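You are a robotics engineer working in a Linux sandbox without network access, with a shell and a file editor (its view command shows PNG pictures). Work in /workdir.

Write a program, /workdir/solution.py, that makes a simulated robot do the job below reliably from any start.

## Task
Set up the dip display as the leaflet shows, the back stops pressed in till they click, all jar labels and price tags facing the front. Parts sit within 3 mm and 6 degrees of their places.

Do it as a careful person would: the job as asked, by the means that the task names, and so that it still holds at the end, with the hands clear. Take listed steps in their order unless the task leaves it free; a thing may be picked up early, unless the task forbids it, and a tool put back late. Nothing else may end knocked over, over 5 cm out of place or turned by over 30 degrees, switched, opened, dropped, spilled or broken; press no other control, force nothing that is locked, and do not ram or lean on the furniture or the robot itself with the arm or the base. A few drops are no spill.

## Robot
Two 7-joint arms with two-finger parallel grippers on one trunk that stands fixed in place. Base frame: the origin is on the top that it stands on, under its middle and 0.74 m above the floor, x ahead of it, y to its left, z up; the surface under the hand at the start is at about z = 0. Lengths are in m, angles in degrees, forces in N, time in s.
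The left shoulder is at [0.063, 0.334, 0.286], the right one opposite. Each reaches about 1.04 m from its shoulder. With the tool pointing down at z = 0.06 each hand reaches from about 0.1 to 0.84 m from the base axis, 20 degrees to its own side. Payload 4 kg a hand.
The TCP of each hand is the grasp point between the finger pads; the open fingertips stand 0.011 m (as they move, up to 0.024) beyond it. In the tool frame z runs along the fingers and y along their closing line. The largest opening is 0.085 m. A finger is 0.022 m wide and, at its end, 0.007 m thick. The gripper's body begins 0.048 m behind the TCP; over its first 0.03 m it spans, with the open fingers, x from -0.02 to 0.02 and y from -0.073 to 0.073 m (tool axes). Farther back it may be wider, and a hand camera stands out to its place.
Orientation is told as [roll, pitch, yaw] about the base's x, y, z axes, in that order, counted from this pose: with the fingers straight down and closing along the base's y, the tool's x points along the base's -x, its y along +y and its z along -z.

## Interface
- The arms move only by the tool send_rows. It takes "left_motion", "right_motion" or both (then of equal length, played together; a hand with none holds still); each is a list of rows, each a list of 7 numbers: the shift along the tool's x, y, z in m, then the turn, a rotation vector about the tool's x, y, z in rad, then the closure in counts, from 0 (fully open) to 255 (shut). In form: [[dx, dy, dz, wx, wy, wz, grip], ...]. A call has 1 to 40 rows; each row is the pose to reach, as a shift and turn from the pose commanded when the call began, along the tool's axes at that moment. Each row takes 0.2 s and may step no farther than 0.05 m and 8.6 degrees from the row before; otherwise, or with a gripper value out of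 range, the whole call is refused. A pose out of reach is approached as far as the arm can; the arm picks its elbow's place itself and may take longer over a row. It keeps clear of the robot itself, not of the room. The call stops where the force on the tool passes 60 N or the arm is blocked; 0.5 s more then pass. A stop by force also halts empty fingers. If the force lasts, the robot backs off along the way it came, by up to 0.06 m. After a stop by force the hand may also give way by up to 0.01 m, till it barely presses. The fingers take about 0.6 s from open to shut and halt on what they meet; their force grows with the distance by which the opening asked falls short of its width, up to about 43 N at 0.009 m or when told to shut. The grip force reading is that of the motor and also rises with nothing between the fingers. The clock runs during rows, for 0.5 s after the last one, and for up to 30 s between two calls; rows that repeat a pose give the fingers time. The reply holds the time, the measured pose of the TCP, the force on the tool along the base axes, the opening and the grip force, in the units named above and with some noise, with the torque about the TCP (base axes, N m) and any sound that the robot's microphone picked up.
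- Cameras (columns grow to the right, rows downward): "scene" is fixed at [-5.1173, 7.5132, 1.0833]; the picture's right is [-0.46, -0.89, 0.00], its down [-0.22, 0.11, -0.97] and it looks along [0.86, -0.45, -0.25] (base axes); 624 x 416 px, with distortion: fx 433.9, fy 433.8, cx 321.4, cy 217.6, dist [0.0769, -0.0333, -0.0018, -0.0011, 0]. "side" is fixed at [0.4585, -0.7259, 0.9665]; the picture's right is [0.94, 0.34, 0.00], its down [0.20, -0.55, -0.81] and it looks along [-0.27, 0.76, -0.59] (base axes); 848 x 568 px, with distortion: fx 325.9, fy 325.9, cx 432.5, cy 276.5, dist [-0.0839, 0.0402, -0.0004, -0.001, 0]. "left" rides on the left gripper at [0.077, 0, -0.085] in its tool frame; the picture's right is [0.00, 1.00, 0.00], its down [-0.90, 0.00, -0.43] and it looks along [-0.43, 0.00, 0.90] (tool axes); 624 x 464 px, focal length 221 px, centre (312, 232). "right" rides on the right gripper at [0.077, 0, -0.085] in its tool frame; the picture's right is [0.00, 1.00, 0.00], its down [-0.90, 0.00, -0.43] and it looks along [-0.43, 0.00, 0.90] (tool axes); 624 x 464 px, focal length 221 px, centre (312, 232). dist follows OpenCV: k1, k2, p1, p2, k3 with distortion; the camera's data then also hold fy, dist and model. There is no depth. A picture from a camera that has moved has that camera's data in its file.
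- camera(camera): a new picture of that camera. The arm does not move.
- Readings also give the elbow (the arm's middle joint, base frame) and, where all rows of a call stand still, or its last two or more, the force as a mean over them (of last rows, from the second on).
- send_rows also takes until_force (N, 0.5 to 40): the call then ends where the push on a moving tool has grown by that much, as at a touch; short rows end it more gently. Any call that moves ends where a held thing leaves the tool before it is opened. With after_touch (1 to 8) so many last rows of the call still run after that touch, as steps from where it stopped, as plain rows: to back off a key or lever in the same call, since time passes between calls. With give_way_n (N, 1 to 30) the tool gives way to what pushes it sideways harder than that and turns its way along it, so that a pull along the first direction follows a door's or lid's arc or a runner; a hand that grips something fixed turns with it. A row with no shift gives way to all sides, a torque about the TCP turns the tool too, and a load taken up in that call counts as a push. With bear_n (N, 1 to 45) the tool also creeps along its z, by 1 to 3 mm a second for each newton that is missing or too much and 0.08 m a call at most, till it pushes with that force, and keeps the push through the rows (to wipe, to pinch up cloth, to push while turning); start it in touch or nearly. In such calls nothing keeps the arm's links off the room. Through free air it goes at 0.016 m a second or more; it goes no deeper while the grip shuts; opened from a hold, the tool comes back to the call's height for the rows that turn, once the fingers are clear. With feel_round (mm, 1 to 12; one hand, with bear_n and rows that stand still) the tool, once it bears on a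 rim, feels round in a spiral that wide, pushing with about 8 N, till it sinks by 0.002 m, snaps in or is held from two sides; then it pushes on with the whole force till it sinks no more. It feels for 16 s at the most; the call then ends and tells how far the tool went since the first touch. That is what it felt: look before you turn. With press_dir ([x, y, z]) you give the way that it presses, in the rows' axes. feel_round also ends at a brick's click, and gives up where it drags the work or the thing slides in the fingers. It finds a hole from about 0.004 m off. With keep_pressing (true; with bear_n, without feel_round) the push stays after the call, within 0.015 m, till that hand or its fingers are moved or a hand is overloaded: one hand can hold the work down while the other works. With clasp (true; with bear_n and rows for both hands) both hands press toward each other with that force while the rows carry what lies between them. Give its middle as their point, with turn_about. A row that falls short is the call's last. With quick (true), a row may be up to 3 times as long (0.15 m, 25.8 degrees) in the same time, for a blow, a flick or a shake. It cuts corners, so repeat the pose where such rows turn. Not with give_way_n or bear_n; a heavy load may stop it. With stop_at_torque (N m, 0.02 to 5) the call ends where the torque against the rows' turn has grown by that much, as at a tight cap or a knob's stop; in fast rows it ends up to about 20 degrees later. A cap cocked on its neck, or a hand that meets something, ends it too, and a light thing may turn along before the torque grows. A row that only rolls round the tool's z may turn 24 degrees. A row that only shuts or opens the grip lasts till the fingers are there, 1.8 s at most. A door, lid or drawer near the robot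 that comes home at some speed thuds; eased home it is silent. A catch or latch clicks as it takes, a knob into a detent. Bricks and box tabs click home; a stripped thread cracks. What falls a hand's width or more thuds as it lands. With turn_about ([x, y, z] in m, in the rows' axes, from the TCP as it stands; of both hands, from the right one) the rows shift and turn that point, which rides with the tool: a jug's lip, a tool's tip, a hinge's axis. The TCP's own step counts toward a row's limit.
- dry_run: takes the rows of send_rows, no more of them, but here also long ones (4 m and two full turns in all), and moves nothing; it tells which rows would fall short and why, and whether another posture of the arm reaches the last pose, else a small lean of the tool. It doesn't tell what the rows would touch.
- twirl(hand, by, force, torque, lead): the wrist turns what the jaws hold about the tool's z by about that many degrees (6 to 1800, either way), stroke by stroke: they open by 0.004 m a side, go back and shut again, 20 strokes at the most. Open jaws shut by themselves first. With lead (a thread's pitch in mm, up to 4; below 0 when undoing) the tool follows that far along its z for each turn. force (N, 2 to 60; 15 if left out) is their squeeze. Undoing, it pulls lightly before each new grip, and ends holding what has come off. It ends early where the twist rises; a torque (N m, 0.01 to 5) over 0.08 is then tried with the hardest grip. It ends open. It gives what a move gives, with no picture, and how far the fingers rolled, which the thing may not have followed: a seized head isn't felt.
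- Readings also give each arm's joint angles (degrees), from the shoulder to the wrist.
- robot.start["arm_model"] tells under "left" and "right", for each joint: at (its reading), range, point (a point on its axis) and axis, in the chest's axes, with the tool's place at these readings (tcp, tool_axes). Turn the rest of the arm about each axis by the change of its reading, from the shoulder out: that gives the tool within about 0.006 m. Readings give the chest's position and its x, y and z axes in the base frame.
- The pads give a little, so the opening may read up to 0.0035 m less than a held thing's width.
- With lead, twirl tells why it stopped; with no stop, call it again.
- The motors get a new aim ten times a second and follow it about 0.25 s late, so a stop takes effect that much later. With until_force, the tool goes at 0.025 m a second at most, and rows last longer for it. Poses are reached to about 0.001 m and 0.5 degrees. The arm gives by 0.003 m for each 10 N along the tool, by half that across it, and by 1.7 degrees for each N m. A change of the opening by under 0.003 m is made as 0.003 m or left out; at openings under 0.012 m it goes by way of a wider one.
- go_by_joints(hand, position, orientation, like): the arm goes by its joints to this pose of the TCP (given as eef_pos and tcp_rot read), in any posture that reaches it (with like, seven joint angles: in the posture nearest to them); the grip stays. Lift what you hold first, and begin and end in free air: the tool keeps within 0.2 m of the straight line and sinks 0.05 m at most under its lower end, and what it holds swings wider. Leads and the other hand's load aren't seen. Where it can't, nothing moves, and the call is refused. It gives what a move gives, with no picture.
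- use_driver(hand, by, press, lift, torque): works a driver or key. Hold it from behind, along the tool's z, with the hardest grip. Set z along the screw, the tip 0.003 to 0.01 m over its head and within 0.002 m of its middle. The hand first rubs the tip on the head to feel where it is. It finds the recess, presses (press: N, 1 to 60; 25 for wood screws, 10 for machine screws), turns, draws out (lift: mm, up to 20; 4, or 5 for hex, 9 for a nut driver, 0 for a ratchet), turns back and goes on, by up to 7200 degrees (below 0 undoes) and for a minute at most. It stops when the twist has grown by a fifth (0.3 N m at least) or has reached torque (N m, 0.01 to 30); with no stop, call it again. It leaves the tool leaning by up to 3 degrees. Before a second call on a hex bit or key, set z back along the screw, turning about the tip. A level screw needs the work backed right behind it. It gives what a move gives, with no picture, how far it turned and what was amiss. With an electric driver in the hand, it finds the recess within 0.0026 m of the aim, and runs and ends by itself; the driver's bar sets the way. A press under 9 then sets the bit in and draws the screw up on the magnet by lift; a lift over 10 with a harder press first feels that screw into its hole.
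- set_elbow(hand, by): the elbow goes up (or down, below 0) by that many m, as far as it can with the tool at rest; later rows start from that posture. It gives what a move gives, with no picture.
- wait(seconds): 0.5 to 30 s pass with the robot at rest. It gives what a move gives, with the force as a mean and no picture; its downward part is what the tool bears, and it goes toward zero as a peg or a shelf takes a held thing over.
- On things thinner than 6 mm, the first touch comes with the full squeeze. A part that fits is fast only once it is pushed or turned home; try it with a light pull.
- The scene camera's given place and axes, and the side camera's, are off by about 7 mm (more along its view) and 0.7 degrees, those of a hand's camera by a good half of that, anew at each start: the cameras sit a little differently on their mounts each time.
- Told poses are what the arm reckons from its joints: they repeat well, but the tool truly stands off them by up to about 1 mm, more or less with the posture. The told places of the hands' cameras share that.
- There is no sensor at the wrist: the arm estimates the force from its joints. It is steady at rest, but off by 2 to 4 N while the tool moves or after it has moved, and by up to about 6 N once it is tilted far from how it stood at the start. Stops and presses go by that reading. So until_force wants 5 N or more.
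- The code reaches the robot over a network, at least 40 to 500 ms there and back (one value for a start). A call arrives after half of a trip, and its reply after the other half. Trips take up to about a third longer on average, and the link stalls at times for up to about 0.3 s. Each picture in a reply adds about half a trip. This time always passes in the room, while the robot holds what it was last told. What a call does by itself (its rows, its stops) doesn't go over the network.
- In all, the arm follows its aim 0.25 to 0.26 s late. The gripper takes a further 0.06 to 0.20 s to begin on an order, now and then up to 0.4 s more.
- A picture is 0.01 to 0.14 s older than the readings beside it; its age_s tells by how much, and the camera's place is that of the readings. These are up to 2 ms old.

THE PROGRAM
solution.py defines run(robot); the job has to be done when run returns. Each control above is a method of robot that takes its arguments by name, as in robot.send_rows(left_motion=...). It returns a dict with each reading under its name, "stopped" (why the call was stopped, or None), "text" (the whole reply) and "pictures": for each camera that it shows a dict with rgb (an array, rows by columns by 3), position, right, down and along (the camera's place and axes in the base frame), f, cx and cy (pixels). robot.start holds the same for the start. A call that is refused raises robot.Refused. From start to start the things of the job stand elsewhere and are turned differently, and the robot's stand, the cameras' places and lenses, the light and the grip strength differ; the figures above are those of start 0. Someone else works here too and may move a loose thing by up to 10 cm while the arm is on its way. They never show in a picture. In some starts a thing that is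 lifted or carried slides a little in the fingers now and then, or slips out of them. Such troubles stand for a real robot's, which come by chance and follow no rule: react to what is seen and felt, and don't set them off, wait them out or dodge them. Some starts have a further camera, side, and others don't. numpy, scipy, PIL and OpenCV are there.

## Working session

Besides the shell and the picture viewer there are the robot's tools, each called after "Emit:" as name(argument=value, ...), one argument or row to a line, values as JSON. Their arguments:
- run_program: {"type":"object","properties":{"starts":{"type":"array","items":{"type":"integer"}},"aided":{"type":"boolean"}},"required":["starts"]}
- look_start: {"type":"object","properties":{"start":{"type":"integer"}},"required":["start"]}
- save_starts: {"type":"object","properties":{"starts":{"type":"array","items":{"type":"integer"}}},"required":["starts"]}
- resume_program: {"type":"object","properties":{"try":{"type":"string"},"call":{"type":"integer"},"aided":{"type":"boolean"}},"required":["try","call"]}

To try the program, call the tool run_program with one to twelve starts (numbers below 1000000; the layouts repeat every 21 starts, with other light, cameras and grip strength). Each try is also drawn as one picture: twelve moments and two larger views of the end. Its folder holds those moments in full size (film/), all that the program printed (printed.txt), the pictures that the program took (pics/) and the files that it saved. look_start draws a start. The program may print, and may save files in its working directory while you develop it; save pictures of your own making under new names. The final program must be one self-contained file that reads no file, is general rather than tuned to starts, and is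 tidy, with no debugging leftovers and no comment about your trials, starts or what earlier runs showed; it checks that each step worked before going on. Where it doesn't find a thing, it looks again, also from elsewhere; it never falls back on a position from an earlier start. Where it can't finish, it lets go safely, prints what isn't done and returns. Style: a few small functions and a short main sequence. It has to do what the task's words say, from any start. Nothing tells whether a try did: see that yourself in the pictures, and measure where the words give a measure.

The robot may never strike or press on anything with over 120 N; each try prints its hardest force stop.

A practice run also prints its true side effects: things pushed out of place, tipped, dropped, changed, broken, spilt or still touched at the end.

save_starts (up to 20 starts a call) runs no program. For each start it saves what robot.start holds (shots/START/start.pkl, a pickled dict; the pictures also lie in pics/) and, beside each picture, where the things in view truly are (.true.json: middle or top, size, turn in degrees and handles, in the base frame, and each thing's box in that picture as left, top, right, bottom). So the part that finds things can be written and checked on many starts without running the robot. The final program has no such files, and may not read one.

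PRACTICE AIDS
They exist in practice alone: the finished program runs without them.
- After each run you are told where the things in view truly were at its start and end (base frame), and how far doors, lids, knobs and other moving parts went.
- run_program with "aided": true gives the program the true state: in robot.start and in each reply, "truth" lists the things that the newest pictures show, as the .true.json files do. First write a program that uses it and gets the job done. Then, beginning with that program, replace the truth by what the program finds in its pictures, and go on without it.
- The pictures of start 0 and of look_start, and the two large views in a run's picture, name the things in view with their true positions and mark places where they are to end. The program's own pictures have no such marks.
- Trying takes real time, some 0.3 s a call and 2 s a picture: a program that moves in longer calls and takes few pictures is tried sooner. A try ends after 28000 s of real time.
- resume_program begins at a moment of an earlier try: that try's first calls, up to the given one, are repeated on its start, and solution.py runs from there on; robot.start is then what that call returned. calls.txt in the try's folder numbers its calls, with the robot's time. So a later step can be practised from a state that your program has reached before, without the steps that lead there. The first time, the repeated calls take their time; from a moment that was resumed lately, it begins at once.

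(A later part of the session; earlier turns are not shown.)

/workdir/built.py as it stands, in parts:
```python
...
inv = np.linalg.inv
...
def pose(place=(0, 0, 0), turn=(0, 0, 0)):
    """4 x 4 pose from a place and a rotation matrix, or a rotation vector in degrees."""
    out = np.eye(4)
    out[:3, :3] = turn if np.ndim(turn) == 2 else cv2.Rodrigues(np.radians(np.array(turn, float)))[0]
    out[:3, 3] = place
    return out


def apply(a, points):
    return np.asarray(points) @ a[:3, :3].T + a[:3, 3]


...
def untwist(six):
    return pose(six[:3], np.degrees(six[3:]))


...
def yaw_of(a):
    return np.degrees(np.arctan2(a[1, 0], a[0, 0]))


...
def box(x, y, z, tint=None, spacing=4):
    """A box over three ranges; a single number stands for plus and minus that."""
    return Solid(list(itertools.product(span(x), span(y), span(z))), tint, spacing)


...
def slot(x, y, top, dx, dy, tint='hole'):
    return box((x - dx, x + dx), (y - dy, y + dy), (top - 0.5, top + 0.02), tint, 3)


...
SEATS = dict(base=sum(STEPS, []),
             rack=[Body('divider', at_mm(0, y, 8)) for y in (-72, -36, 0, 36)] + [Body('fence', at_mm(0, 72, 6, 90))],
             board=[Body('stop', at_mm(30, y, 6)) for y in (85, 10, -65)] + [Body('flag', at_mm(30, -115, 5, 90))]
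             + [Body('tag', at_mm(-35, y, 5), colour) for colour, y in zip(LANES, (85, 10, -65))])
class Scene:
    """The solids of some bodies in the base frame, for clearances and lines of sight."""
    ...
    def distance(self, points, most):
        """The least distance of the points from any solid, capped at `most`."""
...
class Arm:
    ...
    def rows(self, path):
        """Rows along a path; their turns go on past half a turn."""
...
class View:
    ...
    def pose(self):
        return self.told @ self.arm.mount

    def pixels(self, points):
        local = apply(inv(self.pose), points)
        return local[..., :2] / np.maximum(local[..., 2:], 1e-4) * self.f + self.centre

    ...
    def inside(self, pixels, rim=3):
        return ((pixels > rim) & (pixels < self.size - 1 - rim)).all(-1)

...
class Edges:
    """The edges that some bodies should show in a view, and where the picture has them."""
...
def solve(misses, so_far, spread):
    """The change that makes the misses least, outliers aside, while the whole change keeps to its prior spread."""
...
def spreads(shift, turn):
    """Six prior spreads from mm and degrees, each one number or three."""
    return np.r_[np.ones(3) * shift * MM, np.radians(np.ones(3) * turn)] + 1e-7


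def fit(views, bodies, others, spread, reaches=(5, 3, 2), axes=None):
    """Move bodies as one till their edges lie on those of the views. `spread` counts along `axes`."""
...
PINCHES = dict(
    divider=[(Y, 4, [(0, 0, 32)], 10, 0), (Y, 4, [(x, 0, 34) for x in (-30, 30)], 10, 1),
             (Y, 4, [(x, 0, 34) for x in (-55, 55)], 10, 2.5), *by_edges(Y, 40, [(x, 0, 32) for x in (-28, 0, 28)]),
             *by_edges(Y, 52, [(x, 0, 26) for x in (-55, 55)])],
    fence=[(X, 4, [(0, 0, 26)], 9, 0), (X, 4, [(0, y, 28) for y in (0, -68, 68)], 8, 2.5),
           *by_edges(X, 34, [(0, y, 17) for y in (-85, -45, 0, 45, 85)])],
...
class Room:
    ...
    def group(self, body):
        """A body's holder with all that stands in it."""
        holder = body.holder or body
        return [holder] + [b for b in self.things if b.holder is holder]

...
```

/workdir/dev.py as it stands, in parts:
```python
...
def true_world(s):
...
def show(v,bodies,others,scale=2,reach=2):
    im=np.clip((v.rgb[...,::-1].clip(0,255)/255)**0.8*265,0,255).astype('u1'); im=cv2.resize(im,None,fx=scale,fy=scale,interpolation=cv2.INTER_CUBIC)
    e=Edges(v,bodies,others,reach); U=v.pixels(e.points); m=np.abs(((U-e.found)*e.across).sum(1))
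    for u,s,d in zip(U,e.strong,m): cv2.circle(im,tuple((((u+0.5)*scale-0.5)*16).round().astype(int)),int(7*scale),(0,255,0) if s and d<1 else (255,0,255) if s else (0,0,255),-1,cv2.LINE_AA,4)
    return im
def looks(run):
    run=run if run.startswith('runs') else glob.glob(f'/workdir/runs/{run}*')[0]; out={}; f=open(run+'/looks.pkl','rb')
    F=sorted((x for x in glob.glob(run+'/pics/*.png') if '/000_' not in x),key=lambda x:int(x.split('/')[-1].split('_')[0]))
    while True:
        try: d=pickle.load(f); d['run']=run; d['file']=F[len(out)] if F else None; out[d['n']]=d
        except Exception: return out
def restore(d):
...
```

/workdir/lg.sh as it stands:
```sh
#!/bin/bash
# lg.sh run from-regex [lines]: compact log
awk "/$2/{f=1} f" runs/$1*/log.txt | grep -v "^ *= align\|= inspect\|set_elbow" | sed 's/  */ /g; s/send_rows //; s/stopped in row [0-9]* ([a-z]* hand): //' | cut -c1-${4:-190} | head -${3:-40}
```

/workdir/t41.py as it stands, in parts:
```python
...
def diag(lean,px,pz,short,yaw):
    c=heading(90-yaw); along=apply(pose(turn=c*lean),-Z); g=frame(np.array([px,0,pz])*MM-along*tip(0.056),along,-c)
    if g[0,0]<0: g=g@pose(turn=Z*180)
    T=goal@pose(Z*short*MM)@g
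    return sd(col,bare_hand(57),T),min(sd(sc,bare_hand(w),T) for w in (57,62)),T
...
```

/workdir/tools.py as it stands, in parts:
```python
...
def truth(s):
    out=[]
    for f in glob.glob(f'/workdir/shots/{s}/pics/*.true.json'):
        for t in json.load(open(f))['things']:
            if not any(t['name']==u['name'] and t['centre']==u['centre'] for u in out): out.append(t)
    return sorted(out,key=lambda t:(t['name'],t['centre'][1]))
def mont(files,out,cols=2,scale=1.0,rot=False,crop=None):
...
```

```bash
cd /workdir; ./lg.sh 036_start213 "> fill .*fence" 175 215 | grep -v "look .*peek\|look .*sweep\|dry \|^ *!! [pf][ui]"
```

```text
> fill #331 t=476 fence@[-87. 0. 6.]/0
 = next_move fence@[188.5 558.2 5.8]/89 [202.7 200.8 5.7]/0.1 -> 3.52 fence@[188.5 558.2 5.8]/89 left grasp(w4 [ 0. -71. 44.] lean10) [202.7 200.8 5.7]/0.1 None (0.4s)
 > pick #331 t=476 left fence@[188.5 558.2 5.8]/89 grasp(w4 [ 0. -71. 44.] lean10)
 #336 t=488 left 12 [266.6 555.8 93.9] F [-0.8, -2.0, -1.1] gap 0.0163 
 look #337 left (pick) fence true-est [-0.5 0.8 0.2] yaw 0.4 tilt 0
 = measure fence@[188.6 557.7 5.8]/89 -> fence@[188.7 557.5 6.7]/89 (0.1s)
 #339 t=490 left 10 [260.2 556. 49.7] F [-1.0, -2.5, 0.2] gap 0.0163 
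 #344 t=496 left [259.7 556.2 75.1] F [-1.7, -0.6, -2.1] gap 0.0 the held thing left the tool 
Mishap: the fence has slipped out of the fingers
> find #345 t=497 fence@[188.7 557.6 31.1]/89
 = resting [] fence@[188.7 557.6 31.1]/89 [273.6 556.3 32.7] -> None (9.0s)
 = resting [] fence@[188.7 557.6 31.1]/89 [492.5 325.4 33.1] -> None (8.5s)
 = resting [] fence@[188.7 557.6 31.1]/89 [494.4 314.6 28.3] -> None (8.3s)
 = resting [] fence@[188.7 557.6 31.1]/89 [202.4 557.3 33.1] -> None (10.2s)
Mishap: cannot find the fence
> find #477 t=727 fence@[188.7 557.6 31.1]/89
 = resting [] fence@[188.7 557.6 31.1]/89 [188.7 557.7 0. ] -> fence@[253.7 454.6 28.6]/-5 up[-0.98 0. -0.2 ] (19.4s)
> fill #499 t=793 fence@[-87. 0. 6.]/0
 = next_move fence@[220.5 457.4 21.8]/-5 up[-0.98 -0. 0.2 ] [202.7 200.8 5.7]/0.1 -> 16.5 fence@[220.5 457.4 21.8]/-5 up[-0.98 -0. 0.2 ] right grasp(w4 [ 0. 0. 42.] lean0) [202.7 200.8 5.7]/0.1 11.9 fence@[220.5 457
 > pick #499 t=793 left fence@[220.5 457.4 21.8]/-5 up[-0.98 -0. 0.2 ] grasp(w33 [-15. -79. 22.] lean71)
 #503 t=809 left 12 [240.6 391.7 82.7] F [-0.8, -2.3, 0.4] gap 0.0428 
 look #504 left (pick) 
 !! align: Lost the fence is not where it was
Mishap: the fence is not where it was
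> find #504 t=809 fence@[220.3 457.3 21.7]/-2 up[-0.98 -0. 0.2 ]
 = resting [] fence@[220.3 457.3 21.7]/-2 up[-0.98 -0. 0.2 ] [195.2 557.5 32.6] -> None (9.4s)
 = resting [] fence@[220.3 457.3 21.7]/-2 up[-0.98 -0. 0.2 ] [493.2 318.5 33. ] -> None (7.1s)
 = resting [] fence@[220.3 457.3 21.7]/-2 up[-0.98 -0. 0.2 ] [496. 319.1 24. ] -> fence@[352.7 212.9 17.6]/7 up[-1. 0. 0.] (17.9s)
Mishap: found no place to look from
> find #598 t=980 fence@[220.3 457.3 21.7]/-2 up[-0.98 -0. 0.2 ]
 = resting [] fence@[220.3 457.3 21.7]/-2 up[-0.98 -0. 0.2 ] [113.7 563.5 33. ] -> None (8.7s)
 = resting [] fence@[220.3 457.3 21.7]/-2 up[-0.98 -0. 0.2 ] [495.2 311.9 25.9] -> None (9.4s)
 = resting [] fence@[220.3 457.3 21.7]/-2 up[-0.98 -0. 0.2 ] [493.8 320.6 28.1] -> fence@[352.3 215.2 19.3]/-19 up[-1. -0. 0.] (13.8s)
Mishap: found no place to look from
> find #693 t=1170 fence@[220.3 457.3 21.7]/-2 up[-0.98 -0. 0.2 ]
 = resting [] fence@[220.3 457.3 21.7]/-2 up[-0.98 -0. 0.2 ] [110.3 563.7 32.4] -> None (10.0s)
 = resting [] fence@[220.3 457.3 21.7]/-2 up[-0.98 -0. 0.2 ] [495.3 320.7 24.2] -> fence@[386.4 215.1 18. ]/33 up[-1. -0. -0.] (14.3s)
Mishap: found no place to look from
> find #747 t=1278 fence@[220.3 457.3 21.7]/-2 up[-0.98 -0. 0.2 ]
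 = resting [] fence@[220.3 457.3 21.7]/-2 up[-0.98 -0. 0.2 ] [128. 562.4 32.7] -> None (10.5s)
 = resting [] fence@[220.3 457.3 21.7]/-2 up[-0.98 -0. 0.2 ] [497.2 315.1 20.1] -> fence@[352.4 215.7 16.9]/102 up[-1. 0. -0.] (24.3s)
Mishap: found no place to look from
> find #805 t=1396 fence@[220.3 457.3 21.7]/-2 up[-0.98 -0. 0.2 ]
 = resting [] fence@[220.3 457.3 21.7]/-2 up[-0.98 -0. 0.2 ] [116.5 562.5 32.7] -> None (9.9s)
 = resting [] fence@[220.3 457.3 21.7]/-2 up[-0.98 -0. 0.2 ] [493.1 318.5 33.5] -> fence@[527.9 271.5 8. ]/2 (14.2s)
> fill #864 t=1521 fence@[-87. 0. 6.]/0
```

```bash
cd /workdir; sed -n 61,120p dev.py | cut -c1-260; cat t79.py | cut -c1-260; cat t73.py | cut -c1-260; cat t77.py | cut -c1-260
```

```text
    def goals(s): return s.G
    def scene(s,part=None): return Scene([b for b in s.things+s.frame if b is not part])
def rack_parts(): return [Body('rack',pose())]+[Body('divider',pose([0,y*MM,0.008])) for y in (-72,-36,0,36)]+[Body('fence',pose([0,0.072,0.006],Z*90))]
def board_parts(): return [Body('board',pose())]+[Body('stop',pose([0.03,y*MM,0.006])) for y in (85,10,-65)]+[Body('tag',pose([-0.035,y*MM,0.005]),c) for y,c in zip((85,10,-65),('red','yellow','green'))]+[Body('flag',pose([0.03,-0.115,0.005],Z*90))]
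def load_survey(f):
    k,V=ld(f); arms=arms_of(k); A={a.name:a for a in arms}; fr=[Body('trunk',pose())]+[Body('column',pose(a.shoulder)) for a in arms]; out=[]
    for d in V:
        v=View(d['pic'],A[d['arm']],fr+[Body('hand',d['pose'],solids=gripper(round(d['gap']/MM)))]); v.tag=d['tag']; out.append(v)
    return k,arms,out
def err(a,b):
    t=twist(inv(a)@b); return np.r_[t[:3]*1000,np.degrees(t[3:])].round(1)
def show(v,bodies,others,scale=2,reach=2):
    im=np.clip((v.rgb[...,::-1].clip(0,255)/255)**0.8*265,0,255).astype('u1'); im=cv2.resize(im,None,fx=scale,fy=scale,interpolation=cv2.INTER_CUBIC)
    e=Edges(v,bodies,others,reach); U=v.pixels(e.points); m=np.abs(((U-e.found)*e.across).sum(1))
    for u,s,d in zip(U,e.strong,m): cv2.circle(im,tuple((((u+0.5)*scale-0.5)*16).round().astype(int)),int(7*scale),(0,255,0) if s and d<1 else (255,0,255) if s else (0,0,255),-1,cv2.LINE_AA,4)
    return im
def looks(run):
    run=run if run.startswith('runs') else glob.glob(f'/workdir/runs/{run}*')[0]; out={}; f=open(run+'/looks.pkl','rb')
    F=sorted((x for x in glob.glob(run+'/pics/*.png') if '/000_' not in x),key=lambda x:int(x.split('/')[-1].split('_')[0]))
    while True:
        try: d=pickle.load(f); d['run']=run; d['file']=F[len(out)] if F else None; out[d['n']]=d
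        except Exception: return out
def restore(d):
    "-> view, things, held"
    rgb=(cv2.imread(d['file']) if d['file'] else cv2.imdecode(d['jpg'],1))[...,::-1]; T=d['told']
    pic=dict(rgb=rgb,position=T[:3,3],right=T[:3,0],down=T[:3,1],along=T[:3,2],f=d['f'],cx=d['centre'][0]+.5,cy=d['centre'][1]+.5)
    gaps=iter((d['gap'],d['other_gap']))
    B=[Body(k,p,solids=gripper(round(next(gaps)/MM)) if k=='hand' else None) for k,p in d['blockers']]
    v=View(pic,types.SimpleNamespace(mount=d['mount'],gain=d['gain'],pose=d['pose'],name=d['arm']),B)
    W=[Body(k,p,c) for k,c,p,_,_ in d['things']]; W[0].pose=W[1].pose
    for b,(_,_,_,h,s) in zip(W,d['things']): b.holder=None if h is None else W[h]; b.seat=None if s is None or isinstance(s,bool) else SEATS['base'][s]
    return v,W,(None if d['held'] is None else W[d['held']])
def wire(v,bodies,W,scale=3,gamma=0.55,box=None):
    sc=Scene(W+v.blockers); im=np.clip((v.rgb[...,::-1].clip(0,255)/255)**gamma*270,0,255).astype('u1'); im=cv2.resize(im,None,fx=scale,fy=scale,interpolation=cv2.INTER_CUBIC)
    eye=v.pose[:3,3]
    for i,(s,b) in enumerate(zip(sc.solids,sc.owners)):
        if b not in bodies: continue
        P=apply(b.pose,s.points); front=(sc.planes[i][:,:3]@eye+sc.planes[i][:,3]>0)[s.faces]
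        n=sc.planes[i][:,:3][s.faces]; sharp=(n[:,0]*n[:,1]).sum(1)<0.9
        P=P[front.any(1)&(sharp|~front.all(1))]
        if not len(P): continue
        d,_,_=sc.cast(eye,unit(P-eye),np.full(len(P),i)); P=P[d>np.linalg.norm(P-eye,axis=1)-0.001]
        for u in v.pixels(P):
            if v.inside(u,0): cv2.circle(im,tuple((((u+0.5)*scale-0.5)*16).round().astype(int)),18,(255,0,255),-1,cv2.LINE_AA,4)
    return im if box is None else im[box[1]*scale:box[3]*scale,box[0]*scale:box[2]*scale]
def survey_views(run):
    "views of the survey with freshly calibrated mounts, the world after the survey, true jars"
    L=looks(run); ns=list(L)
    sv=[n for n in ns if L[n]['who'] in ('sweep','peek') and any(k=='unknown' for k,*_ in L[n]['things'])]
    after=[n for n in ns if n>sv[-1]]; _,W,_=restore(L[after[0]]); V=[]
    A={a:types.SimpleNamespace(mount=np.eye(4),gain=[L[n]['gain'] for n in ns if L[n]['arm']==a][-1],name=a) for a in ('left','right')}
    for n in sv:
        v,w,_=restore(L[n]); v.arm=A[L[n]['arm']]; v.n=n; v.who=L[n]['who']; V.append(v)
        if v.who=='peek' and not hasattr(A['left'],'base'): A['left'].base=[b for b in w if b.kind=='base'][0]
    base=A['left'].base
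    m=calibrate(list(A.values()),V[:16],base,[Body('table',base.pose),Body('trunk',pose())]); print(np.round(m,2),*[err(np.eye(4),A[a].mount) for a in A],err(np.eye(4),base.pose))
    T={tuple(t['centre']):t for n in sv for t in L[n]['truth']}
    return V,W,list(T.values())
# replay of all 'resting' calls
from dev import *
import built,re,time,multiprocessing as mp
NAMES=dict(tag='price tag')
def cases(pat):
    for r in sorted(sum((glob.glob('runs/'+p+'*') for p in pat.split(',')),[])):
        ns=[]; k=0
        for l in open(r+'/log.txt'):
            if '> find' in l: k=0
            if m:=re.search(r'look #(\d+)',l): ns.append(int(m[1]))
            if m:=re.search(r'= resting \[\] ([a-z ]+)@.*?\[([-\d. ]+)\] ->',l):
                k+=1
                if k==1 or not 'None' in l: yield r,ns[-3:],m[1],np.array(m[2].split(),float)*MM
def room_of(W):
    room=Room.__new__(Room); room.things=W; room.arms=arms_of(0); room.banned=set(); room.missing=[]
    room.frame=[Body('trunk',pose())]+[Body('column',pose(a.shoulder)) for a in room.arms]; return room
def load(c):
    r,ns,name,spot=c; L=looks(r); V=[restore(L[n]) for n in ns]; W=V[-1][1]; part=Body(name.split()[-1],pose(),*name.split()[:-1])
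    T=[t for n in ns for t in L[n]['truth'] if NAMES.get(part.kind,part.kind) in t['name'] and 'holder' not in t['name'] and (part.colour or '') in t['name'] and all(np.linalg.norm(b.middle-t['centre'])>0.008 for b in W)]
    return [v[0] for v in V],room_of(W),part,spot,(min(T,key=lambda t:np.linalg.norm(spot-t['centre'])) if T else None)
def one(c):
    V,room,part,spot,t=load(c)
    if not t or np.linalg.norm(spot-t['centre'])>0.2: return ''
    t0=time.time(); b=room.resting(V,part,spot); s=f'{c[0][5:].replace("_start","/")}#{c[1][0]} {c[2]} {time.time()-t0:.0f}s '
    if not b: return s+'NONE <<<<\n'
    if b.kind=='fence': b=by_chamfers(V,b)
    e=(b.middle-t['centre'])*1000; tilt=angle(b.pose[:3,2],Z); sh,n=match(V,[b],room.things); d=abs(tilt-t['tilt']); d=min(d,abs(180-tilt-t['tilt'])) if b.kind=='tag' else d
    return s+f'{e.round()} tilt {tilt:.0f}/{t["tilt"]} {sh:.2f}/{n} <<<<\n' if np.linalg.norm(e)>3 or d>6 else f'{part.kind[:2]}{sh*100:.0f}/{time.time()-t0:.0f}s '
if __name__=='__main__':
    with mp.Pool(2) as p:
        for s in p.imap(one,[c for c in cases(sys.argv[1]) if len(sys.argv)<3 or sys.argv[2] in c[2]]): print(s,end='',flush=True)
from dev import *
L=looks(sys.argv[1]); ims=[]
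for a in sys.argv[2:]:
    name,n=a.split(':'); n=int(n)
    v,W,_=restore(L[n]); part=Body(*((name.split()[::-1][:1]+[pose()]+name.split()[:-1])))
    m=stray_patch(v,part,W); im=v.rgb[...,::-1].clip(0,255).astype('u1'); o=im.copy(); o[m>0]=(o[m>0]*.5+[127,0,127]).astype('u1'); o[m==0]//=2
    ims+=[im,o]; print([(t['centre'],t['tilt']) for t in L[n]['truth'] if part.kind in t['name'] and t['tilt']>5])
mont(ims[::2]+ims[1::2],'m1.png',len(ims)//2,0.85)
from dev import *
# crops round a point: run x,y,z half scale n...
L=looks(sys.argv[1]); P=np.array(eval(sys.argv[2]))*MM; h=int(sys.argv[3]); ims=[]
for n in map(int,sys.argv[5:]):
    v,W,_=restore(L[n]); u=v.pixels(P).astype(int); im=np.pad(v.rgb[...,::-1].clip(0,255).astype('u1'),((h,h),(h,h),(0,0))); u=u.clip(0,v.size-1)
    ims.append(im[u[1]:u[1]+2*h,u[0]:u[0]+2*h])
mont(ims,'m1.png',min(len(ims),3),float(sys.argv[4]))
```

```bash
cd /workdir; cat > t80.py <<'EOF'
# align variants against the truth
from dev import *
import multiprocessing as mp
def variants(group):
    yield 'now',group
    yield 'noflag',[b for b in group if b.kind!='flag']
    yield 'rigid',[b for b in group if b.kind not in('flag','jar')]
def one(r):
    L=looks(r); s=int(r.split('start')[1])%21; TW={b.kind:b.pose for b in true_world(s)}; out=[]; ns=list(L)
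    for n,d in L.items():
        if d['who'] not in('pick','put','press','fill'): continue
        v,W,held=restore(d); p=d['pose'][:3,3]+d['pose'][:3,2]*0.05; p[2]=0.02
        H=[b for b in W if b.kind in SEATS and Scene([b]).distance(p[None],0.03)<0.012]
        if not H: continue
        H=H[0]; group=[H]+[b for b in W if b.holder is H]; P0=[b.pose for b in group]; res={}
        local=apply(inv(TW[H.kind]),p); res['before']=apply(H.pose,local)-p
        for name,use in variants(group):
            level=pose(P0[0][:3,3]*[1,1,0],Z*yaw_of(P0[0]))@inv(P0[0])
            for b,q in zip(group,P0): b.pose=level@q
            sh=fit([v],use,[b for b in W if b not in use],spreads((2,2,.5),(.12,.12,.7)),(7,4,2,2),pose(H.middle))
            res[name]=apply(H.pose,local)-p
        near=held or min(group[1:],key=lambda b:np.hypot(*(b.middle-p)[:2]),default=H)
        out.append((r,n,d['who'],H.kind,near.kind,res))
    return out
if __name__=='__main__':
    with mp.Pool(2) as p: R=sum(p.map(one,sorted(glob.glob('runs/034*')+glob.glob('runs/036*'))),[])
    pickle.dump(R,open('t80.pkl','wb'))
    for key in sorted({x[2:5] for x in R}):
        S=[x for x in R if x[2:5]==key]; print(key,len(S),end=' ')
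        for k in S[0][5]:
            e=np.array([np.hypot(*x[5][k][:2]) for x in S])*1000; z=np.array([x[5][k][2] for x in S])*1000
            print(f'| {k} {np.sqrt((e**2).mean()):.2f} max {e.max():.1f} z {z.mean():.1f}',end=' ')
        print()
EOF
OMP_NUM_THREADS=1 timeout 570 python t80.py
```

```text
('fill', 'base', 'jar') 135 | before 0.82 max 1.9 z 0.1 | now 0.83 max 2.2 z -0.0 | noflag 0.83 max 2.2 z -0.0 | rigid 0.80 max 2.1 z 0.1 
('pick', 'base', 'divider') 1 | before 0.93 max 0.9 z 0.0 | now 0.30 max 0.3 z -0.3 | noflag 0.30 max 0.3 z -0.3 | rigid 0.30 max 0.3 z -0.3 
('pick', 'base', 'flag') 5 | before 0.88 max 1.3 z -0.4 | now 0.94 max 1.5 z -0.4 | noflag 0.98 max 1.6 z -0.5 | rigid 0.97 max 1.5 z 0.2 
('pick', 'base', 'jar') 9 | before 0.83 max 1.9 z 0.1 | now 0.76 max 1.8 z 0.1 | noflag 0.76 max 1.8 z 0.1 | rigid 0.73 max 1.7 z 0.3 
('pick', 'base', 'tag') 1 | before 0.68 max 0.7 z -0.0 | now 0.64 max 0.6 z 0.1 | noflag 0.64 max 0.6 z 0.1 | rigid 0.65 max 0.6 z 0.0 
('pick', 'board', 'flag') 18 | before 2.39 max 4.5 z 1.0 | now 2.09 max 3.4 z 1.2 | noflag 1.72 max 2.9 z 0.5 | rigid 1.72 max 2.9 z 0.5 
('pick', 'board', 'stop') 70 | before 1.75 max 3.0 z 0.1 | now 1.76 max 3.5 z 0.3 | noflag 1.77 max 3.5 z 0.3 | rigid 1.77 max 3.5 z 0.3 
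('pick', 'board', 'tag') 67 | before 1.73 max 3.4 z 0.8 | now 2.06 max 4.6 z 0.9 | noflag 2.09 max 5.0 z 0.9 | rigid 2.09 max 5.0 z 0.9 
('pick', 'rack', 'divider') 88 | before 1.01 max 2.1 z 0.0 | now 0.99 max 2.2 z 0.0 | noflag 0.99 max 2.2 z 0.0 | rigid 0.99 max 2.2 z 0.0 
('pick', 'rack', 'fence') 22 | before 0.92 max 1.4 z 0.0 | now 1.04 max 2.1 z -0.3 | noflag 1.04 max 2.1 z -0.3 | rigid 1.04 max 2.1 z -0.3 
('pick', 'rack', 'rack') 2 | before 1.62 max 1.6 z -0.7 | now 1.67 max 1.8 z -0.7 | noflag 1.67 max 1.8 z -0.7 | rigid 1.67 max 1.8 z -0.7 
('press', 'base', 'divider') 88 | before 0.70 max 1.7 z 0.2 | now 0.70 max 1.8 z 0.3 | noflag 0.70 max 1.8 z 0.3 | rigid 0.70 max 1.8 z 0.3 
('press', 'base', 'fence') 21 | before 0.69 max 1.1 z 0.5 | now 0.81 max 1.9 z 0.2 | noflag 0.81 max 1.9 z 0.2 | rigid 0.81 max 1.9 z 0.2 
('press', 'base', 'stop') 61 | before 0.69 max 1.8 z 0.2 | now 0.70 max 1.8 z 0.2 | noflag 0.70 max 1.8 z 0.2 | rigid 0.70 max 1.8 z 0.2 
('press', 'base', 'tag') 62 | before 0.95 max 2.3 z 0.1 | now 0.89 max 2.6 z 0.1 | noflag 0.89 max 2.6 z 0.1 | rigid 0.81 max 1.7 z -0.1 
('put', 'base', 'divider') 88 | before 0.73 max 1.7 z 0.2 | now 0.70 max 1.7 z 0.2 | noflag 0.70 max 1.7 z 0.2 | rigid 0.70 max 1.7 z 0.2 
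('put', 'base', 'fence') 21 | before 0.78 max 1.7 z 0.4 | now 0.70 max 1.0 z 0.5 | noflag 0.70 max 1.0 z 0.5 | rigid 0.70 max 1.0 z 0.5 
('put', 'base', 'flag') 23 | before 0.98 max 1.7 z -0.3 | now 0.83 max 1.5 z -0.5 | noflag 0.83 max 1.5 z -0.5 | rigid 0.79 max 1.5 z 0.1 
('put', 'base', 'jar') 135 | before 0.81 max 2.0 z 0.1 | now 0.81 max 1.9 z 0.1 | noflag 0.81 max 1.9 z 0.1 | rigid 0.80 max 1.8 z 0.2 
('put', 'base', 'stop') 66 | before 0.79 max 2.2 z 0.2 | now 0.70 max 1.7 z 0.2 | noflag 0.70 max 1.7 z 0.2 | rigid 0.70 max 1.7 z 0.2 
('put', 'base', 'tag') 72 | before 0.83 max 1.9 z 0.2 | now 0.94 max 2.3 z 0.1 | noflag 0.94 max 2.3 z 0.1 | rigid 0.85 max 2.0 z 0.0 
('put', 'board', 'stop') 2 | before 0.87 max 1.0 z 1.3 | now 1.18 max 1.2 z 1.1 | noflag 1.18 max 1.2 z 1.1 | rigid 1.18 max 1.2 z 1.1 
('put', 'board', 'tag') 3 | before 1.64 max 2.1 z 0.6 | now 1.85 max 2.5 z 0.9 | noflag 1.85 max 2.5 z 0.9 | rigid 1.85 max 2.5 z 0.9 
```

```bash
cd /workdir; cat > t81.py <<'EOF'
# board picks against the part's truth
from dev import *
import multiprocessing as mp
def variants(group,near):
    yield 'now',group,(2,2,.5)
    yield 'noflag',[b for b in group if b.kind!='flag'],(2,2,.5)
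    yield 'parts',[b for b in group[1:] if b.kind!='flag'],(2,2,.5)
    yield 'board',group[:1],(2,2,.5)
def one(r):
    L=looks(r); out=[]
    for n,d in L.items():
        if d['who'] not in('pick',): continue
        v,W,held=restore(d); p=d['pose'][:3,3]+d['pose'][:3,2]*0.06
        near=min((b for b in W if b.kind in PINCHES),key=lambda b:np.hypot(*(b.middle-p)[:2])); H=near.holder
        if not H or H.kind!='board' or near.kind=='flag': continue
        T=[t for t in d['truth'] if near.kind in t['name'] and np.linalg.norm(t['centre']-near.middle)<0.01]
        if not T: continue
        t=T[0]['centre']; group=[H]+[b for b in W if b.holder is H]; P0=[b.pose for b in group]; res={'before':(near.middle-t)@H.pose[:3,:3]}
        for name,use,sp in variants(group,near):
            level=pose(P0[0][:3,3]*[1,1,0],Z*yaw_of(P0[0]))@inv(P0[0])
            for b,q in zip(group,P0): b.pose=level@q
            sh=fit([v],use,[b for b in W if b not in use],spreads(sp,(.12,.12,.7)),(7,4,2,2),pose(H.middle))
            if near not in use: near.pose=H.pose@inv(level@P0[0])@near.pose
            res[name]=(near.middle-t)@H.pose[:3,:3]
        out.append((r,n,near.kind,round(apply(inv(H.pose),near.middle)[1]*100),res))
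    return out
if __name__=='__main__':
    np.set_printoptions(suppress=True,linewidth=200,precision=1)
    with mp.Pool(2) as p: R=sum(p.map(one,sorted(glob.glob('runs/034*')+glob.glob('runs/036*'))),[])
    for key in sorted({(x[2],round(x[3]/7.5)) for x in R}):
        S=[x for x in R if (x[2],round(x[3]/7.5))==key]; print(key,len(S),end=' ')
        for k in S[0][4]:
            e=np.array([x[4][k] for x in S])*1000
            print(f'| {k} {e.mean(0)} {e.std(0)}',end=' ')
        print()
    for x in R:
        if np.hypot(*x[4]['now'][:2])>0.0022: print(x[:4],*[v*1000 for v in x[4].values()])
EOF
OMP_NUM_THREADS=1 timeout 570 python t81.py
```

```text
('stop', -1) 1 | before [ 0.2 -0.2  0. ] [0. 0. 0.] | now [-0.8 -0.1  0.8] [0. 0. 0.] | noflag [-0.8  0.   1.4] [0. 0. 0.] | parts [-0.8  0.   1. ] [0. 0. 0.] | board [-1.4  0.   1.1] [0. 0. 0.] 
('stop', 0) 10 | before [ 0.6 -0.2  0.3] [0.7 0.6 0.3] | now [ 0.6 -0.2  0.1] [0.6 0.5 0.3] | noflag [ 0.5 -0.2 -0. ] [0.5 0.5 0.3] | parts [-0.4 -0.3 -0.2] [0.5 0.5 0.4] | board [ 0.6 -0.1 -0.3] [0.5 0.5 0.2] 
('stop', 1) 22 | before [ 0.2 -0.   0.1] [0.6 0.6 0.2] | now [ 0.6 -0.   0.3] [0.7 0.6 0.4] | noflag [ 0.6 -0.1  0.3] [0.7 0.6 0.4] | parts [-0.  -0.2  0.1] [0.7 0.5 0.4] | board [ 0.6 -0.  -0.3] [0.7 0.8 0.7] 
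('tag', -1) 21 | before [0.4 0.  0.6] [0.7 0.9 0.4] | now [-0.2  0.4  1.1] [0.6 1.5 0.7] | noflag [-0.1  0.6  1. ] [0.6 1.4 0.6] | parts [-0.2 -0.2  0.1] [0.5 0.9 0.5] | board [-0.5  1.   1.3] [0.8 1.6 0.7] 
('tag', 0) 22 | before [0.5 0.  0.8] [0.7 0.8 0.5] | now [ 0.4 -0.1  0.9] [0.8 1.2 0.7] | noflag [ 0.4 -0.1  0.9] [0.8 1.1 0.7] | parts [ 0.   0.2 -0. ] [0.7 0.9 0.3] | board [ 0.2 -0.6  0.8] [1.  1.4 0.9] 
('tag', 1) 24 | before [ 0.3 -0.6  0.9] [0.7 0.9 0.5] | now [ 0.8 -0.2  0.9] [0.8 0.9 0.5] | noflag [ 0.8 -0.2  0.9] [0.8 0.9 0.5] | parts [-0.  -0.1 -0.1] [0.5 0.6 0.4] | board [ 0.8 -0.7  0.7] [0.8 0.9 0.8] 
('runs/034_start190', 767, 'tag', 1) [ 0.2 -1.3  1.1] [ 0.1 -2.9  1.7] [ 0.1 -2.4  1.5] [ 0.2 -1.1  0.2] [-0.2 -3.6  1.6]
('runs/034_start202', 709, 'tag', 1) [2.3 1.3 0.6] [2.2 1.5 0. ] [2.2 1.5 0. ] [2.1 1.2 0.1] [ 2.2  0.9 -0.4]
('runs/034_start204', 764, 'tag', 9) [ 2.1 -0.9  1.1] [ 2.4 -1.6  0.8] [ 2.4 -1.6  0.8] [ 0.5 -1.1 -0.5] [ 2.6 -1.8  1.2]
('runs/036_start212', 781, 'tag', -7) [-0.9  0.3  0.4] [-1.   2.3  1.3] [-1.   2.7  1.3] [-0.9  0.9 -0.3] [-1.5  3.8  1.7]
('runs/036_start216', 687, 'tag', -6) [-0.6 -0.4 -0. ] [-0.9  2.3  1.8] [-0.8  2.8  1.9] [-0.7  0.2 -0.2] [-1.1  3.   2. ]
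('runs/036_start219', 646, 'tag', 1) [ 1.   1.3 -0. ] [0.3 2.3 0.3] [0.3 2.3 0.3] [0.1 2.7 0.1] [0.5 2.2 0.4]
('runs/036_start219', 684, 'tag', -6) [0.6 2.4 0.3] [0.4 4.9 1.5] [0.4 4.8 1.5] [ 0.5  2.6 -0.4] [0.  5.6 1.9]
```

```bash
cd /workdir; cat > t82.py <<'EOF'
from dev import *
ims=[]
for r,n in (('036_start219',684),('036_start216',687)):
    d=looks(r)[n]; v,W,_=restore(d); H=[b for b in W if b.kind=='board'][0]; G=[H]+[b for b in W if b.holder is H]
    T=[t for t in truth(int(r[-3:])%21) if 'tag holder' in t['name']][0]; print(T)
    P=pose([*T['centre'][:2],0],Z*(T['yaw']+90))@inv(H.pose)
    for b in G: b.pose=P@b.pose
    ims.append(show(v,G,[b for b in W if b not in G],2,4))
mont(ims,'m1.png',2,0.75)
EOF
python t82.py
```

```text
Traceback (most recent call last):
  File "/workdir/t82.py", line 5, in <module>
    T=[t for t in truth(int(r[-3:])%21) if 'tag holder' in t['name']][0]; print(T)
      ~~~~~~~~~~~~~~~~~~~~~~~~~~~~~~~~~~~~~~~~~~~~~~~~~~~~~~~~~~~~~~~^^^
IndexError: list index out of range
```

View /workdir/m1.png

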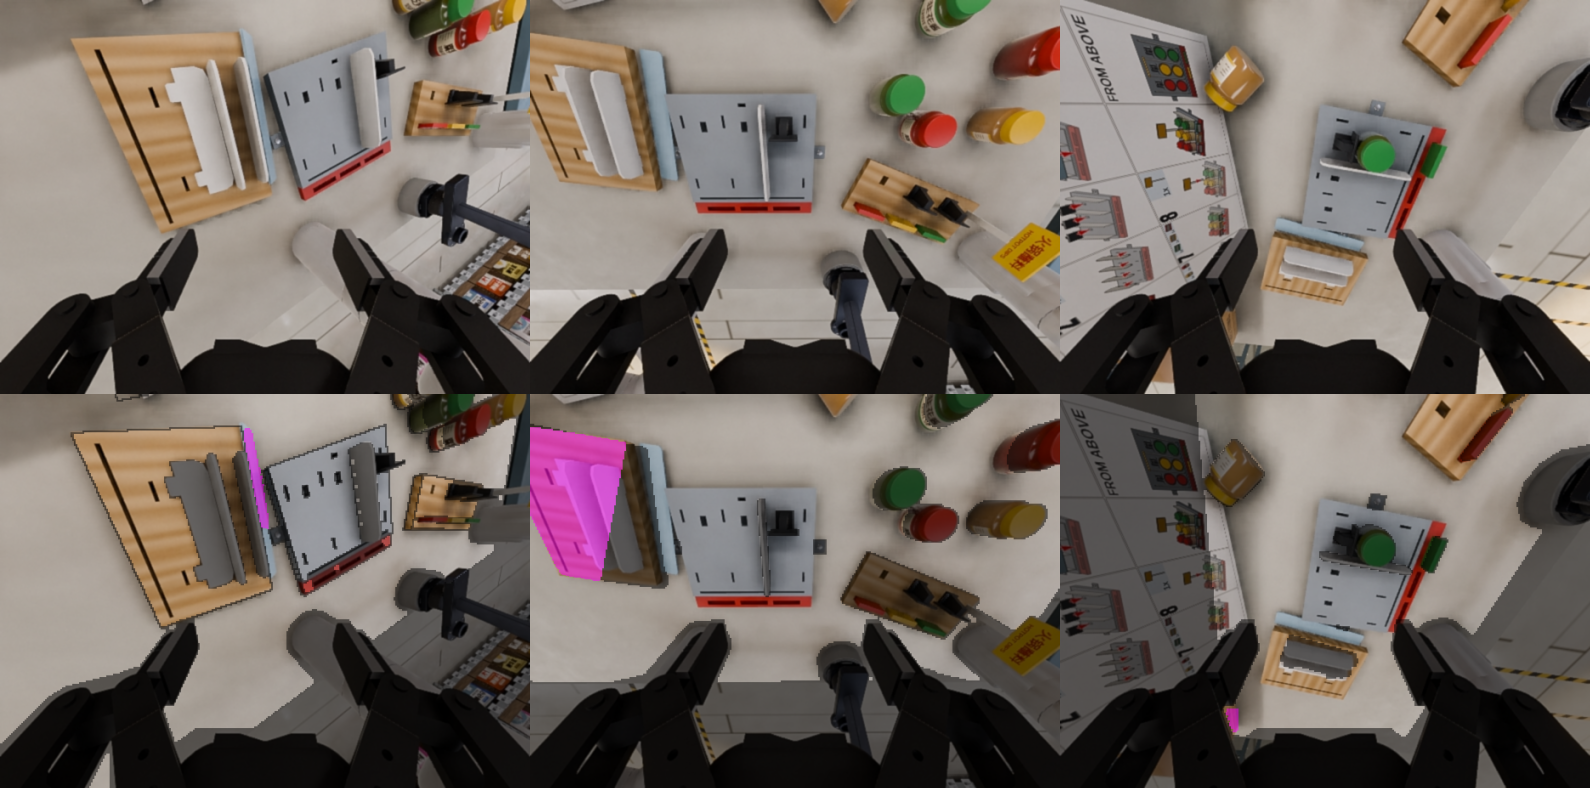

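```bash
cd /workdir; cat > t82.py <<'EOF'
from dev import *
def true_board(s):
    T=truth(s%21); t=[t for t in T if 'price tag' in t['name']]; st=[t for t in T if 'back stop' in t['name']]
    return T,t,st
ims=[]
for r,n in (('036_start219',684),('036_start216',687)):
    L=looks(r); d=L[n]; v,W,_=restore(d); H=[b for b in W if b.kind=='board'][0]; G=[H]+[b for b in W if b.holder is H]
    print({t['name'] for x in L.values() for t in x['truth']})
    T=[t for t in d['truth'] if 'green price' in t['name']][0]; print(T)
    tag=[b for b in G if b.kind=='tag'][0]
    P=pose([*T['centre'][:2],0.005],Z*(T['yaw']+90))@inv(tag.pose)
    for b in G: b.pose=P@b.pose
    ims.append(show(v,G,[b for b in W if b not in G],2,4))
mont(ims,'m1.png',2,0.75)
EOF
python t82.py
```

```text
{'back stop', 'offer flag', 'yellow sesame dip jar', 'green chive dip jar', 'front fence', 'red bean curd jar', 'red price tag', 'yellow price tag', 'green price tag', 'lane divider'}
{'name': 'green price tag', 'centre': [0.092, -0.143, 0.026], 'size': [0.056, 0.009, 0.042], 'yaw': -87.0, 'tilt': 0, 'foot_top_z': [0.005, 0.047]}
{'back stop', 'offer flag', 'yellow sesame dip jar', 'green chive dip jar', 'front fence', 'red bean curd jar', 'red price tag', 'yellow price tag', 'green price tag', 'lane divider'}
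{'name': 'green price tag', 'centre': [0.129, -0.128, 0.026], 'size': [0.056, 0.009, 0.042], 'yaw': -109.0, 'tilt': 0, 'foot_top_z': [0.005, 0.047]}
```

View /workdir/m1.png

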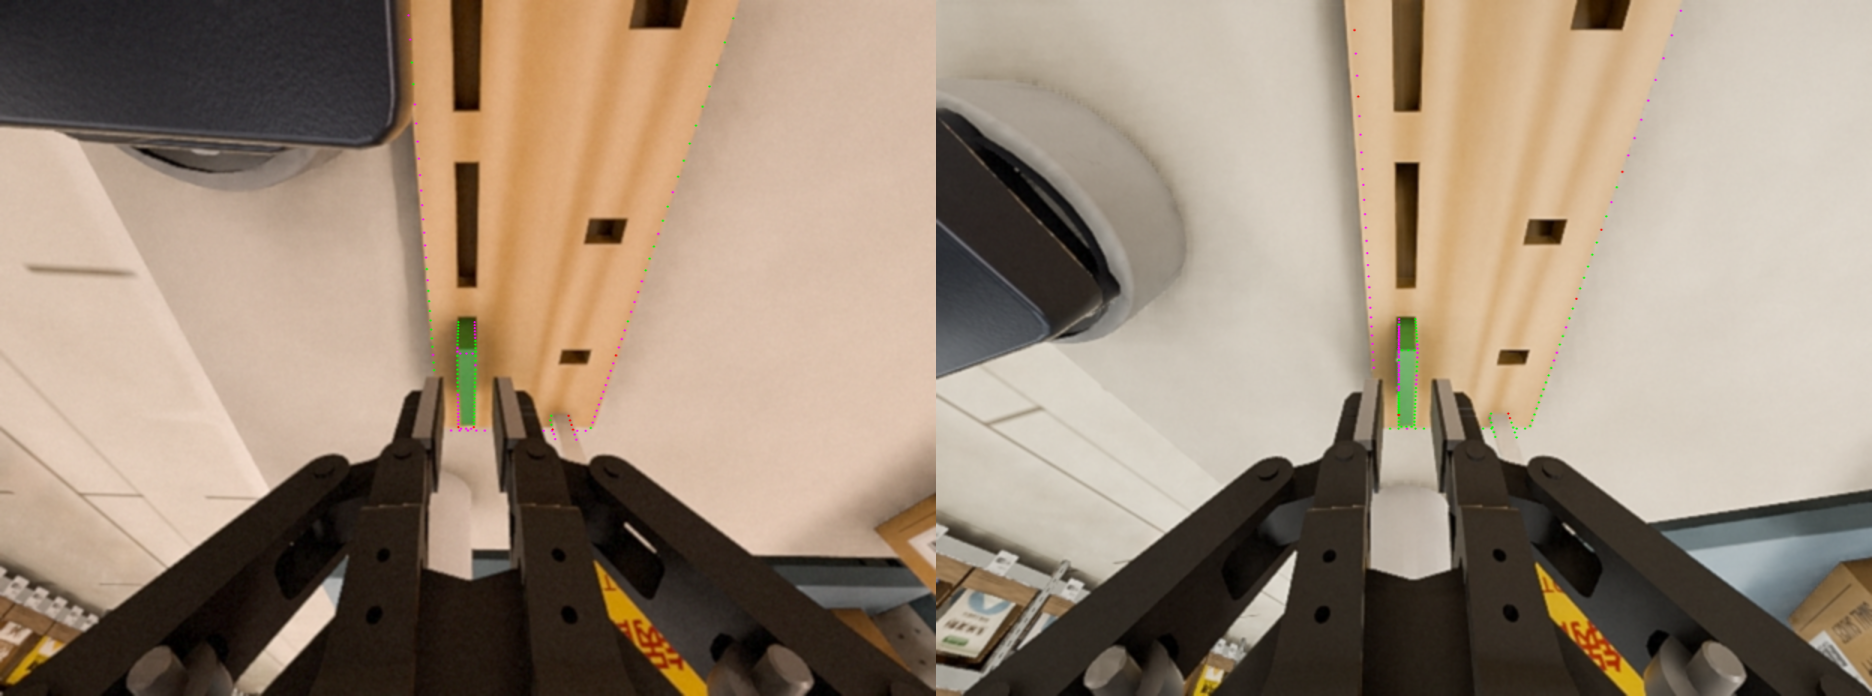

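```bash
cd /workdir; cat > t83.py <<'EOF'
# shape of the board and the rack from many views
from dev import *
import multiprocessing as mp, built
def board(p):
    top=p['top']
    return [box((p['x0'],p['x1']),(p['y0'],p['y1']),(0,top),'wood',6)]+[slot(p['tx'],y+p['ty'],top,p['tdx'],p['tdy']) for y in (85,10,-65)]+[slot(p['sx'],y+p['sy'],top,p['sdx'],p['sdy']) for y in (85,10,-65)]
def rack(p):
    top=p['top']
    return [box((p['x0'],p['x1']),(p['y0'],p['y1']),(0,top),'wood',6)]+[slot(p['fx'],72+p['fy'],top,p['fdx'],p['fdy'])]+[slot(x+p['sx'],y+p['sy'],top,p['sdx'],p['sdy']) for y in (-72,-36,0,36) for x in (-55,55)]
P0=dict(board=dict(top=18,x0=-55,x1=55,y0=-130,y1=130,tx=-35,ty=0,tdx=4.9,tdy=28.4,sx=30,sy=0,sdx=8.2,sdy=5.2),rack=dict(top=20,x0=-115,x1=115,y0=-90,y1=90,fx=0,fy=0,fdx=104.2,fdy=2.2,sx=0,sy=0,sdx=10.2,sdy=2.2))
def one(a):
    r,kind=a; mk=globals()[kind]; p0=P0[kind]; L=looks(r); rows=[]
    for n,d in L.items():
        if len(d['things'])<24: continue
        v,W,held=restore(d); H=[b for b in W if b.kind==kind]
        if not H: continue
        H=H[0]; s=v.pose[:3,3]-H.middle
        if np.linalg.norm(s)>0.36 or not v.inside(v.pixels(H.middle),20): continue
        H.solids=mk(p0); G=[H]+[b for b in W if b.holder is H and b.kind!='flag']; O=[b for b in W if b not in G]
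        sh,c=fit([v],G,O,spreads((2,2,.5),(.12,.12,.7)),(5,3,2),pose(H.middle))
        if c<100 or sh<0.5: continue
        e=Edges(v,G,O,3); loc=apply(inv(H.pose),e.points); base=np.vstack([x.points for x in H.solids])
        D=np.linalg.norm(loc[:,None]-base,axis=2); k=D.argmin(1); own=D.min(1)<1e-6
        def f(pts): return ((v.pixels(apply(H.pose,pts))-e.found)*e.across).sum(1)[e.strong]
        m=f(loc); J=[]
        for key in p0:
            q=dict(p0); q[key]+=0.001; new=np.vstack([x.points for x in mk(q)]); j=np.linalg.norm(base[:,None]-new,axis=2).argmin(1)
            J.append((f(loc+own[:,None]*(new[j]-base)[k])-m)/0.001)
        K=[(f(apply(untwist(x*1e-6),loc))-m)/1e-3 for x in np.eye(6)]
        rows.append((m,np.array(J).T,np.array(K).T,H.pose[2,3]*1000))
    return rows
if __name__=='__main__':
  for kind in P0:
    with mp.Pool(2) as p: R=sum(p.map(one,[(r,kind) for r in sorted(glob.glob('runs/034*')+glob.glob('runs/036*'))[::2]]),[])
    n=len(P0[kind]); x=np.zeros(n); ys=[np.zeros(6) for _ in R]; pr=1/np.array([3,3,.5,2,2,10])**2*30
    for it in range(6):
        A=np.eye(n)*1e-3; b=np.zeros(n); keep=[]
        for (m,J,K,z),y in zip(R,ys):
            w=1/(1+((m+J@x+K@y)/0.7)**2); C=inv(K.T@(w[:,None]*K)+np.diag(pr)); B=J.T@(w[:,None]*K); g=K.T@(w*m)+pr*np.eye(6)[2]*z
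            A+=J.T@(w[:,None]*J)-B@C@B.T; b+=J.T@(w*m)-B@C@g; keep.append((C,B,g))
        x=-np.linalg.solve(A,b); ys=[-C@(g+B.T@x) for C,B,g in keep]
    print(kind,len(R),{k:round(v+d,1) for (k,v),d in zip(P0[kind].items(),x)},'z',np.mean([y[2]+r[3] for y,r in zip(ys,R)]))
EOF
OMP_NUM_THREADS=1 timeout 570 python t83.py
```

```text
board 0 {'top': np.float64(18.0), 'x0': np.float64(-55.0), 'x1': np.float64(55.0), 'y0': np.float64(-130.0), 'y1': np.float64(130.0), 'tx': np.float64(-35.0), 'ty': np.float64(0.0), 'tdx': np.float64(4.9), 'tdy': np.float64(28.4), 'sx': np.float64(30.0), 'sy': np.float64(0.0), 'sdx': np.float64(8.2), 'sdy': np.float64(5.2)} z nan
rack 0 {'top': np.float64(20.0), 'x0': np.float64(-115.0), 'x1': np.float64(115.0), 'y0': np.float64(-90.0), 'y1': np.float64(90.0), 'fx': np.float64(0.0), 'fy': np.float64(0.0), 'fdx': np.float64(104.2), 'fdy': np.float64(2.2), 'sx': np.float64(0.0), 'sy': np.float64(0.0), 'sdx': np.float64(10.2), 'sdy': np.float64(2.2)} z nan
numpy/_core/fromnumeric.py:3860: RuntimeWarning: Mean of empty slice.
  return _methods._mean(a, axis=axis, dtype=dtype,
numpy/_core/_methods.py:144: RuntimeWarning: invalid value encountered in scalar divide
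  ret = ret.dtype.type(ret / rcount)
```

```bash
cd /workdir; sed -i "s/len(d\['things'\])<24/len(d['things'])<23/; s/q=dict(p0); q\[key\]+=0.001; new=np.vstack(\[x.points for x in mk(q)\]); j=np.linalg.norm(base\[:,None\]-new,axis=2).argmin(1)/new,j=deriv(kind,key)/; s/H.solids=mk(p0)/H.solids=S0/; s/L=looks(r); rows=\[\]/L=looks(r); rows=[]; S0=mk(p0)/" t83.py; sed -i "s/^def one(a):/@functools.cache\ndef deriv(kind,key):\n    mk=globals()[kind]; q=dict(P0[kind]); base=np.vstack([x.points for x in mk(q)]); q[key]+=0.001; new=np.vstack([x.points for x in mk(q)]); return new,np.linalg.norm(base[:,None]-new,axis=2).argmin(1)\ndef one(a):/; s/round(v+d,1)/float(round(v+d,1))/" t83.py; OMP_NUM_THREADS=1 timeout 570 python t83.py
```

```text
board 175 {'top': 18.0, 'x0': -55.8, 'x1': 55.8, 'y0': -129.9, 'y1': 130.0, 'tx': -34.9, 'ty': 0.0, 'tdx': 5.1, 'tdy': 28.8, 'sx': 29.9, 'sy': 0.0, 'sdx': 8.7, 'sdy': 5.7} z 0.017075619985195387
rack 173 {'top': 19.8, 'x0': -115.0, 'x1': 114.9, 'y0': -90.0, 'y1': 89.9, 'fx': 0.2, 'fy': -0.1, 'fdx': 104.4, 'fdy': 2.3, 'sx': -0.0, 'sy': 0.0, 'sdx': 10.7, 'sdy': 2.3} z 0.03559197230378619
```

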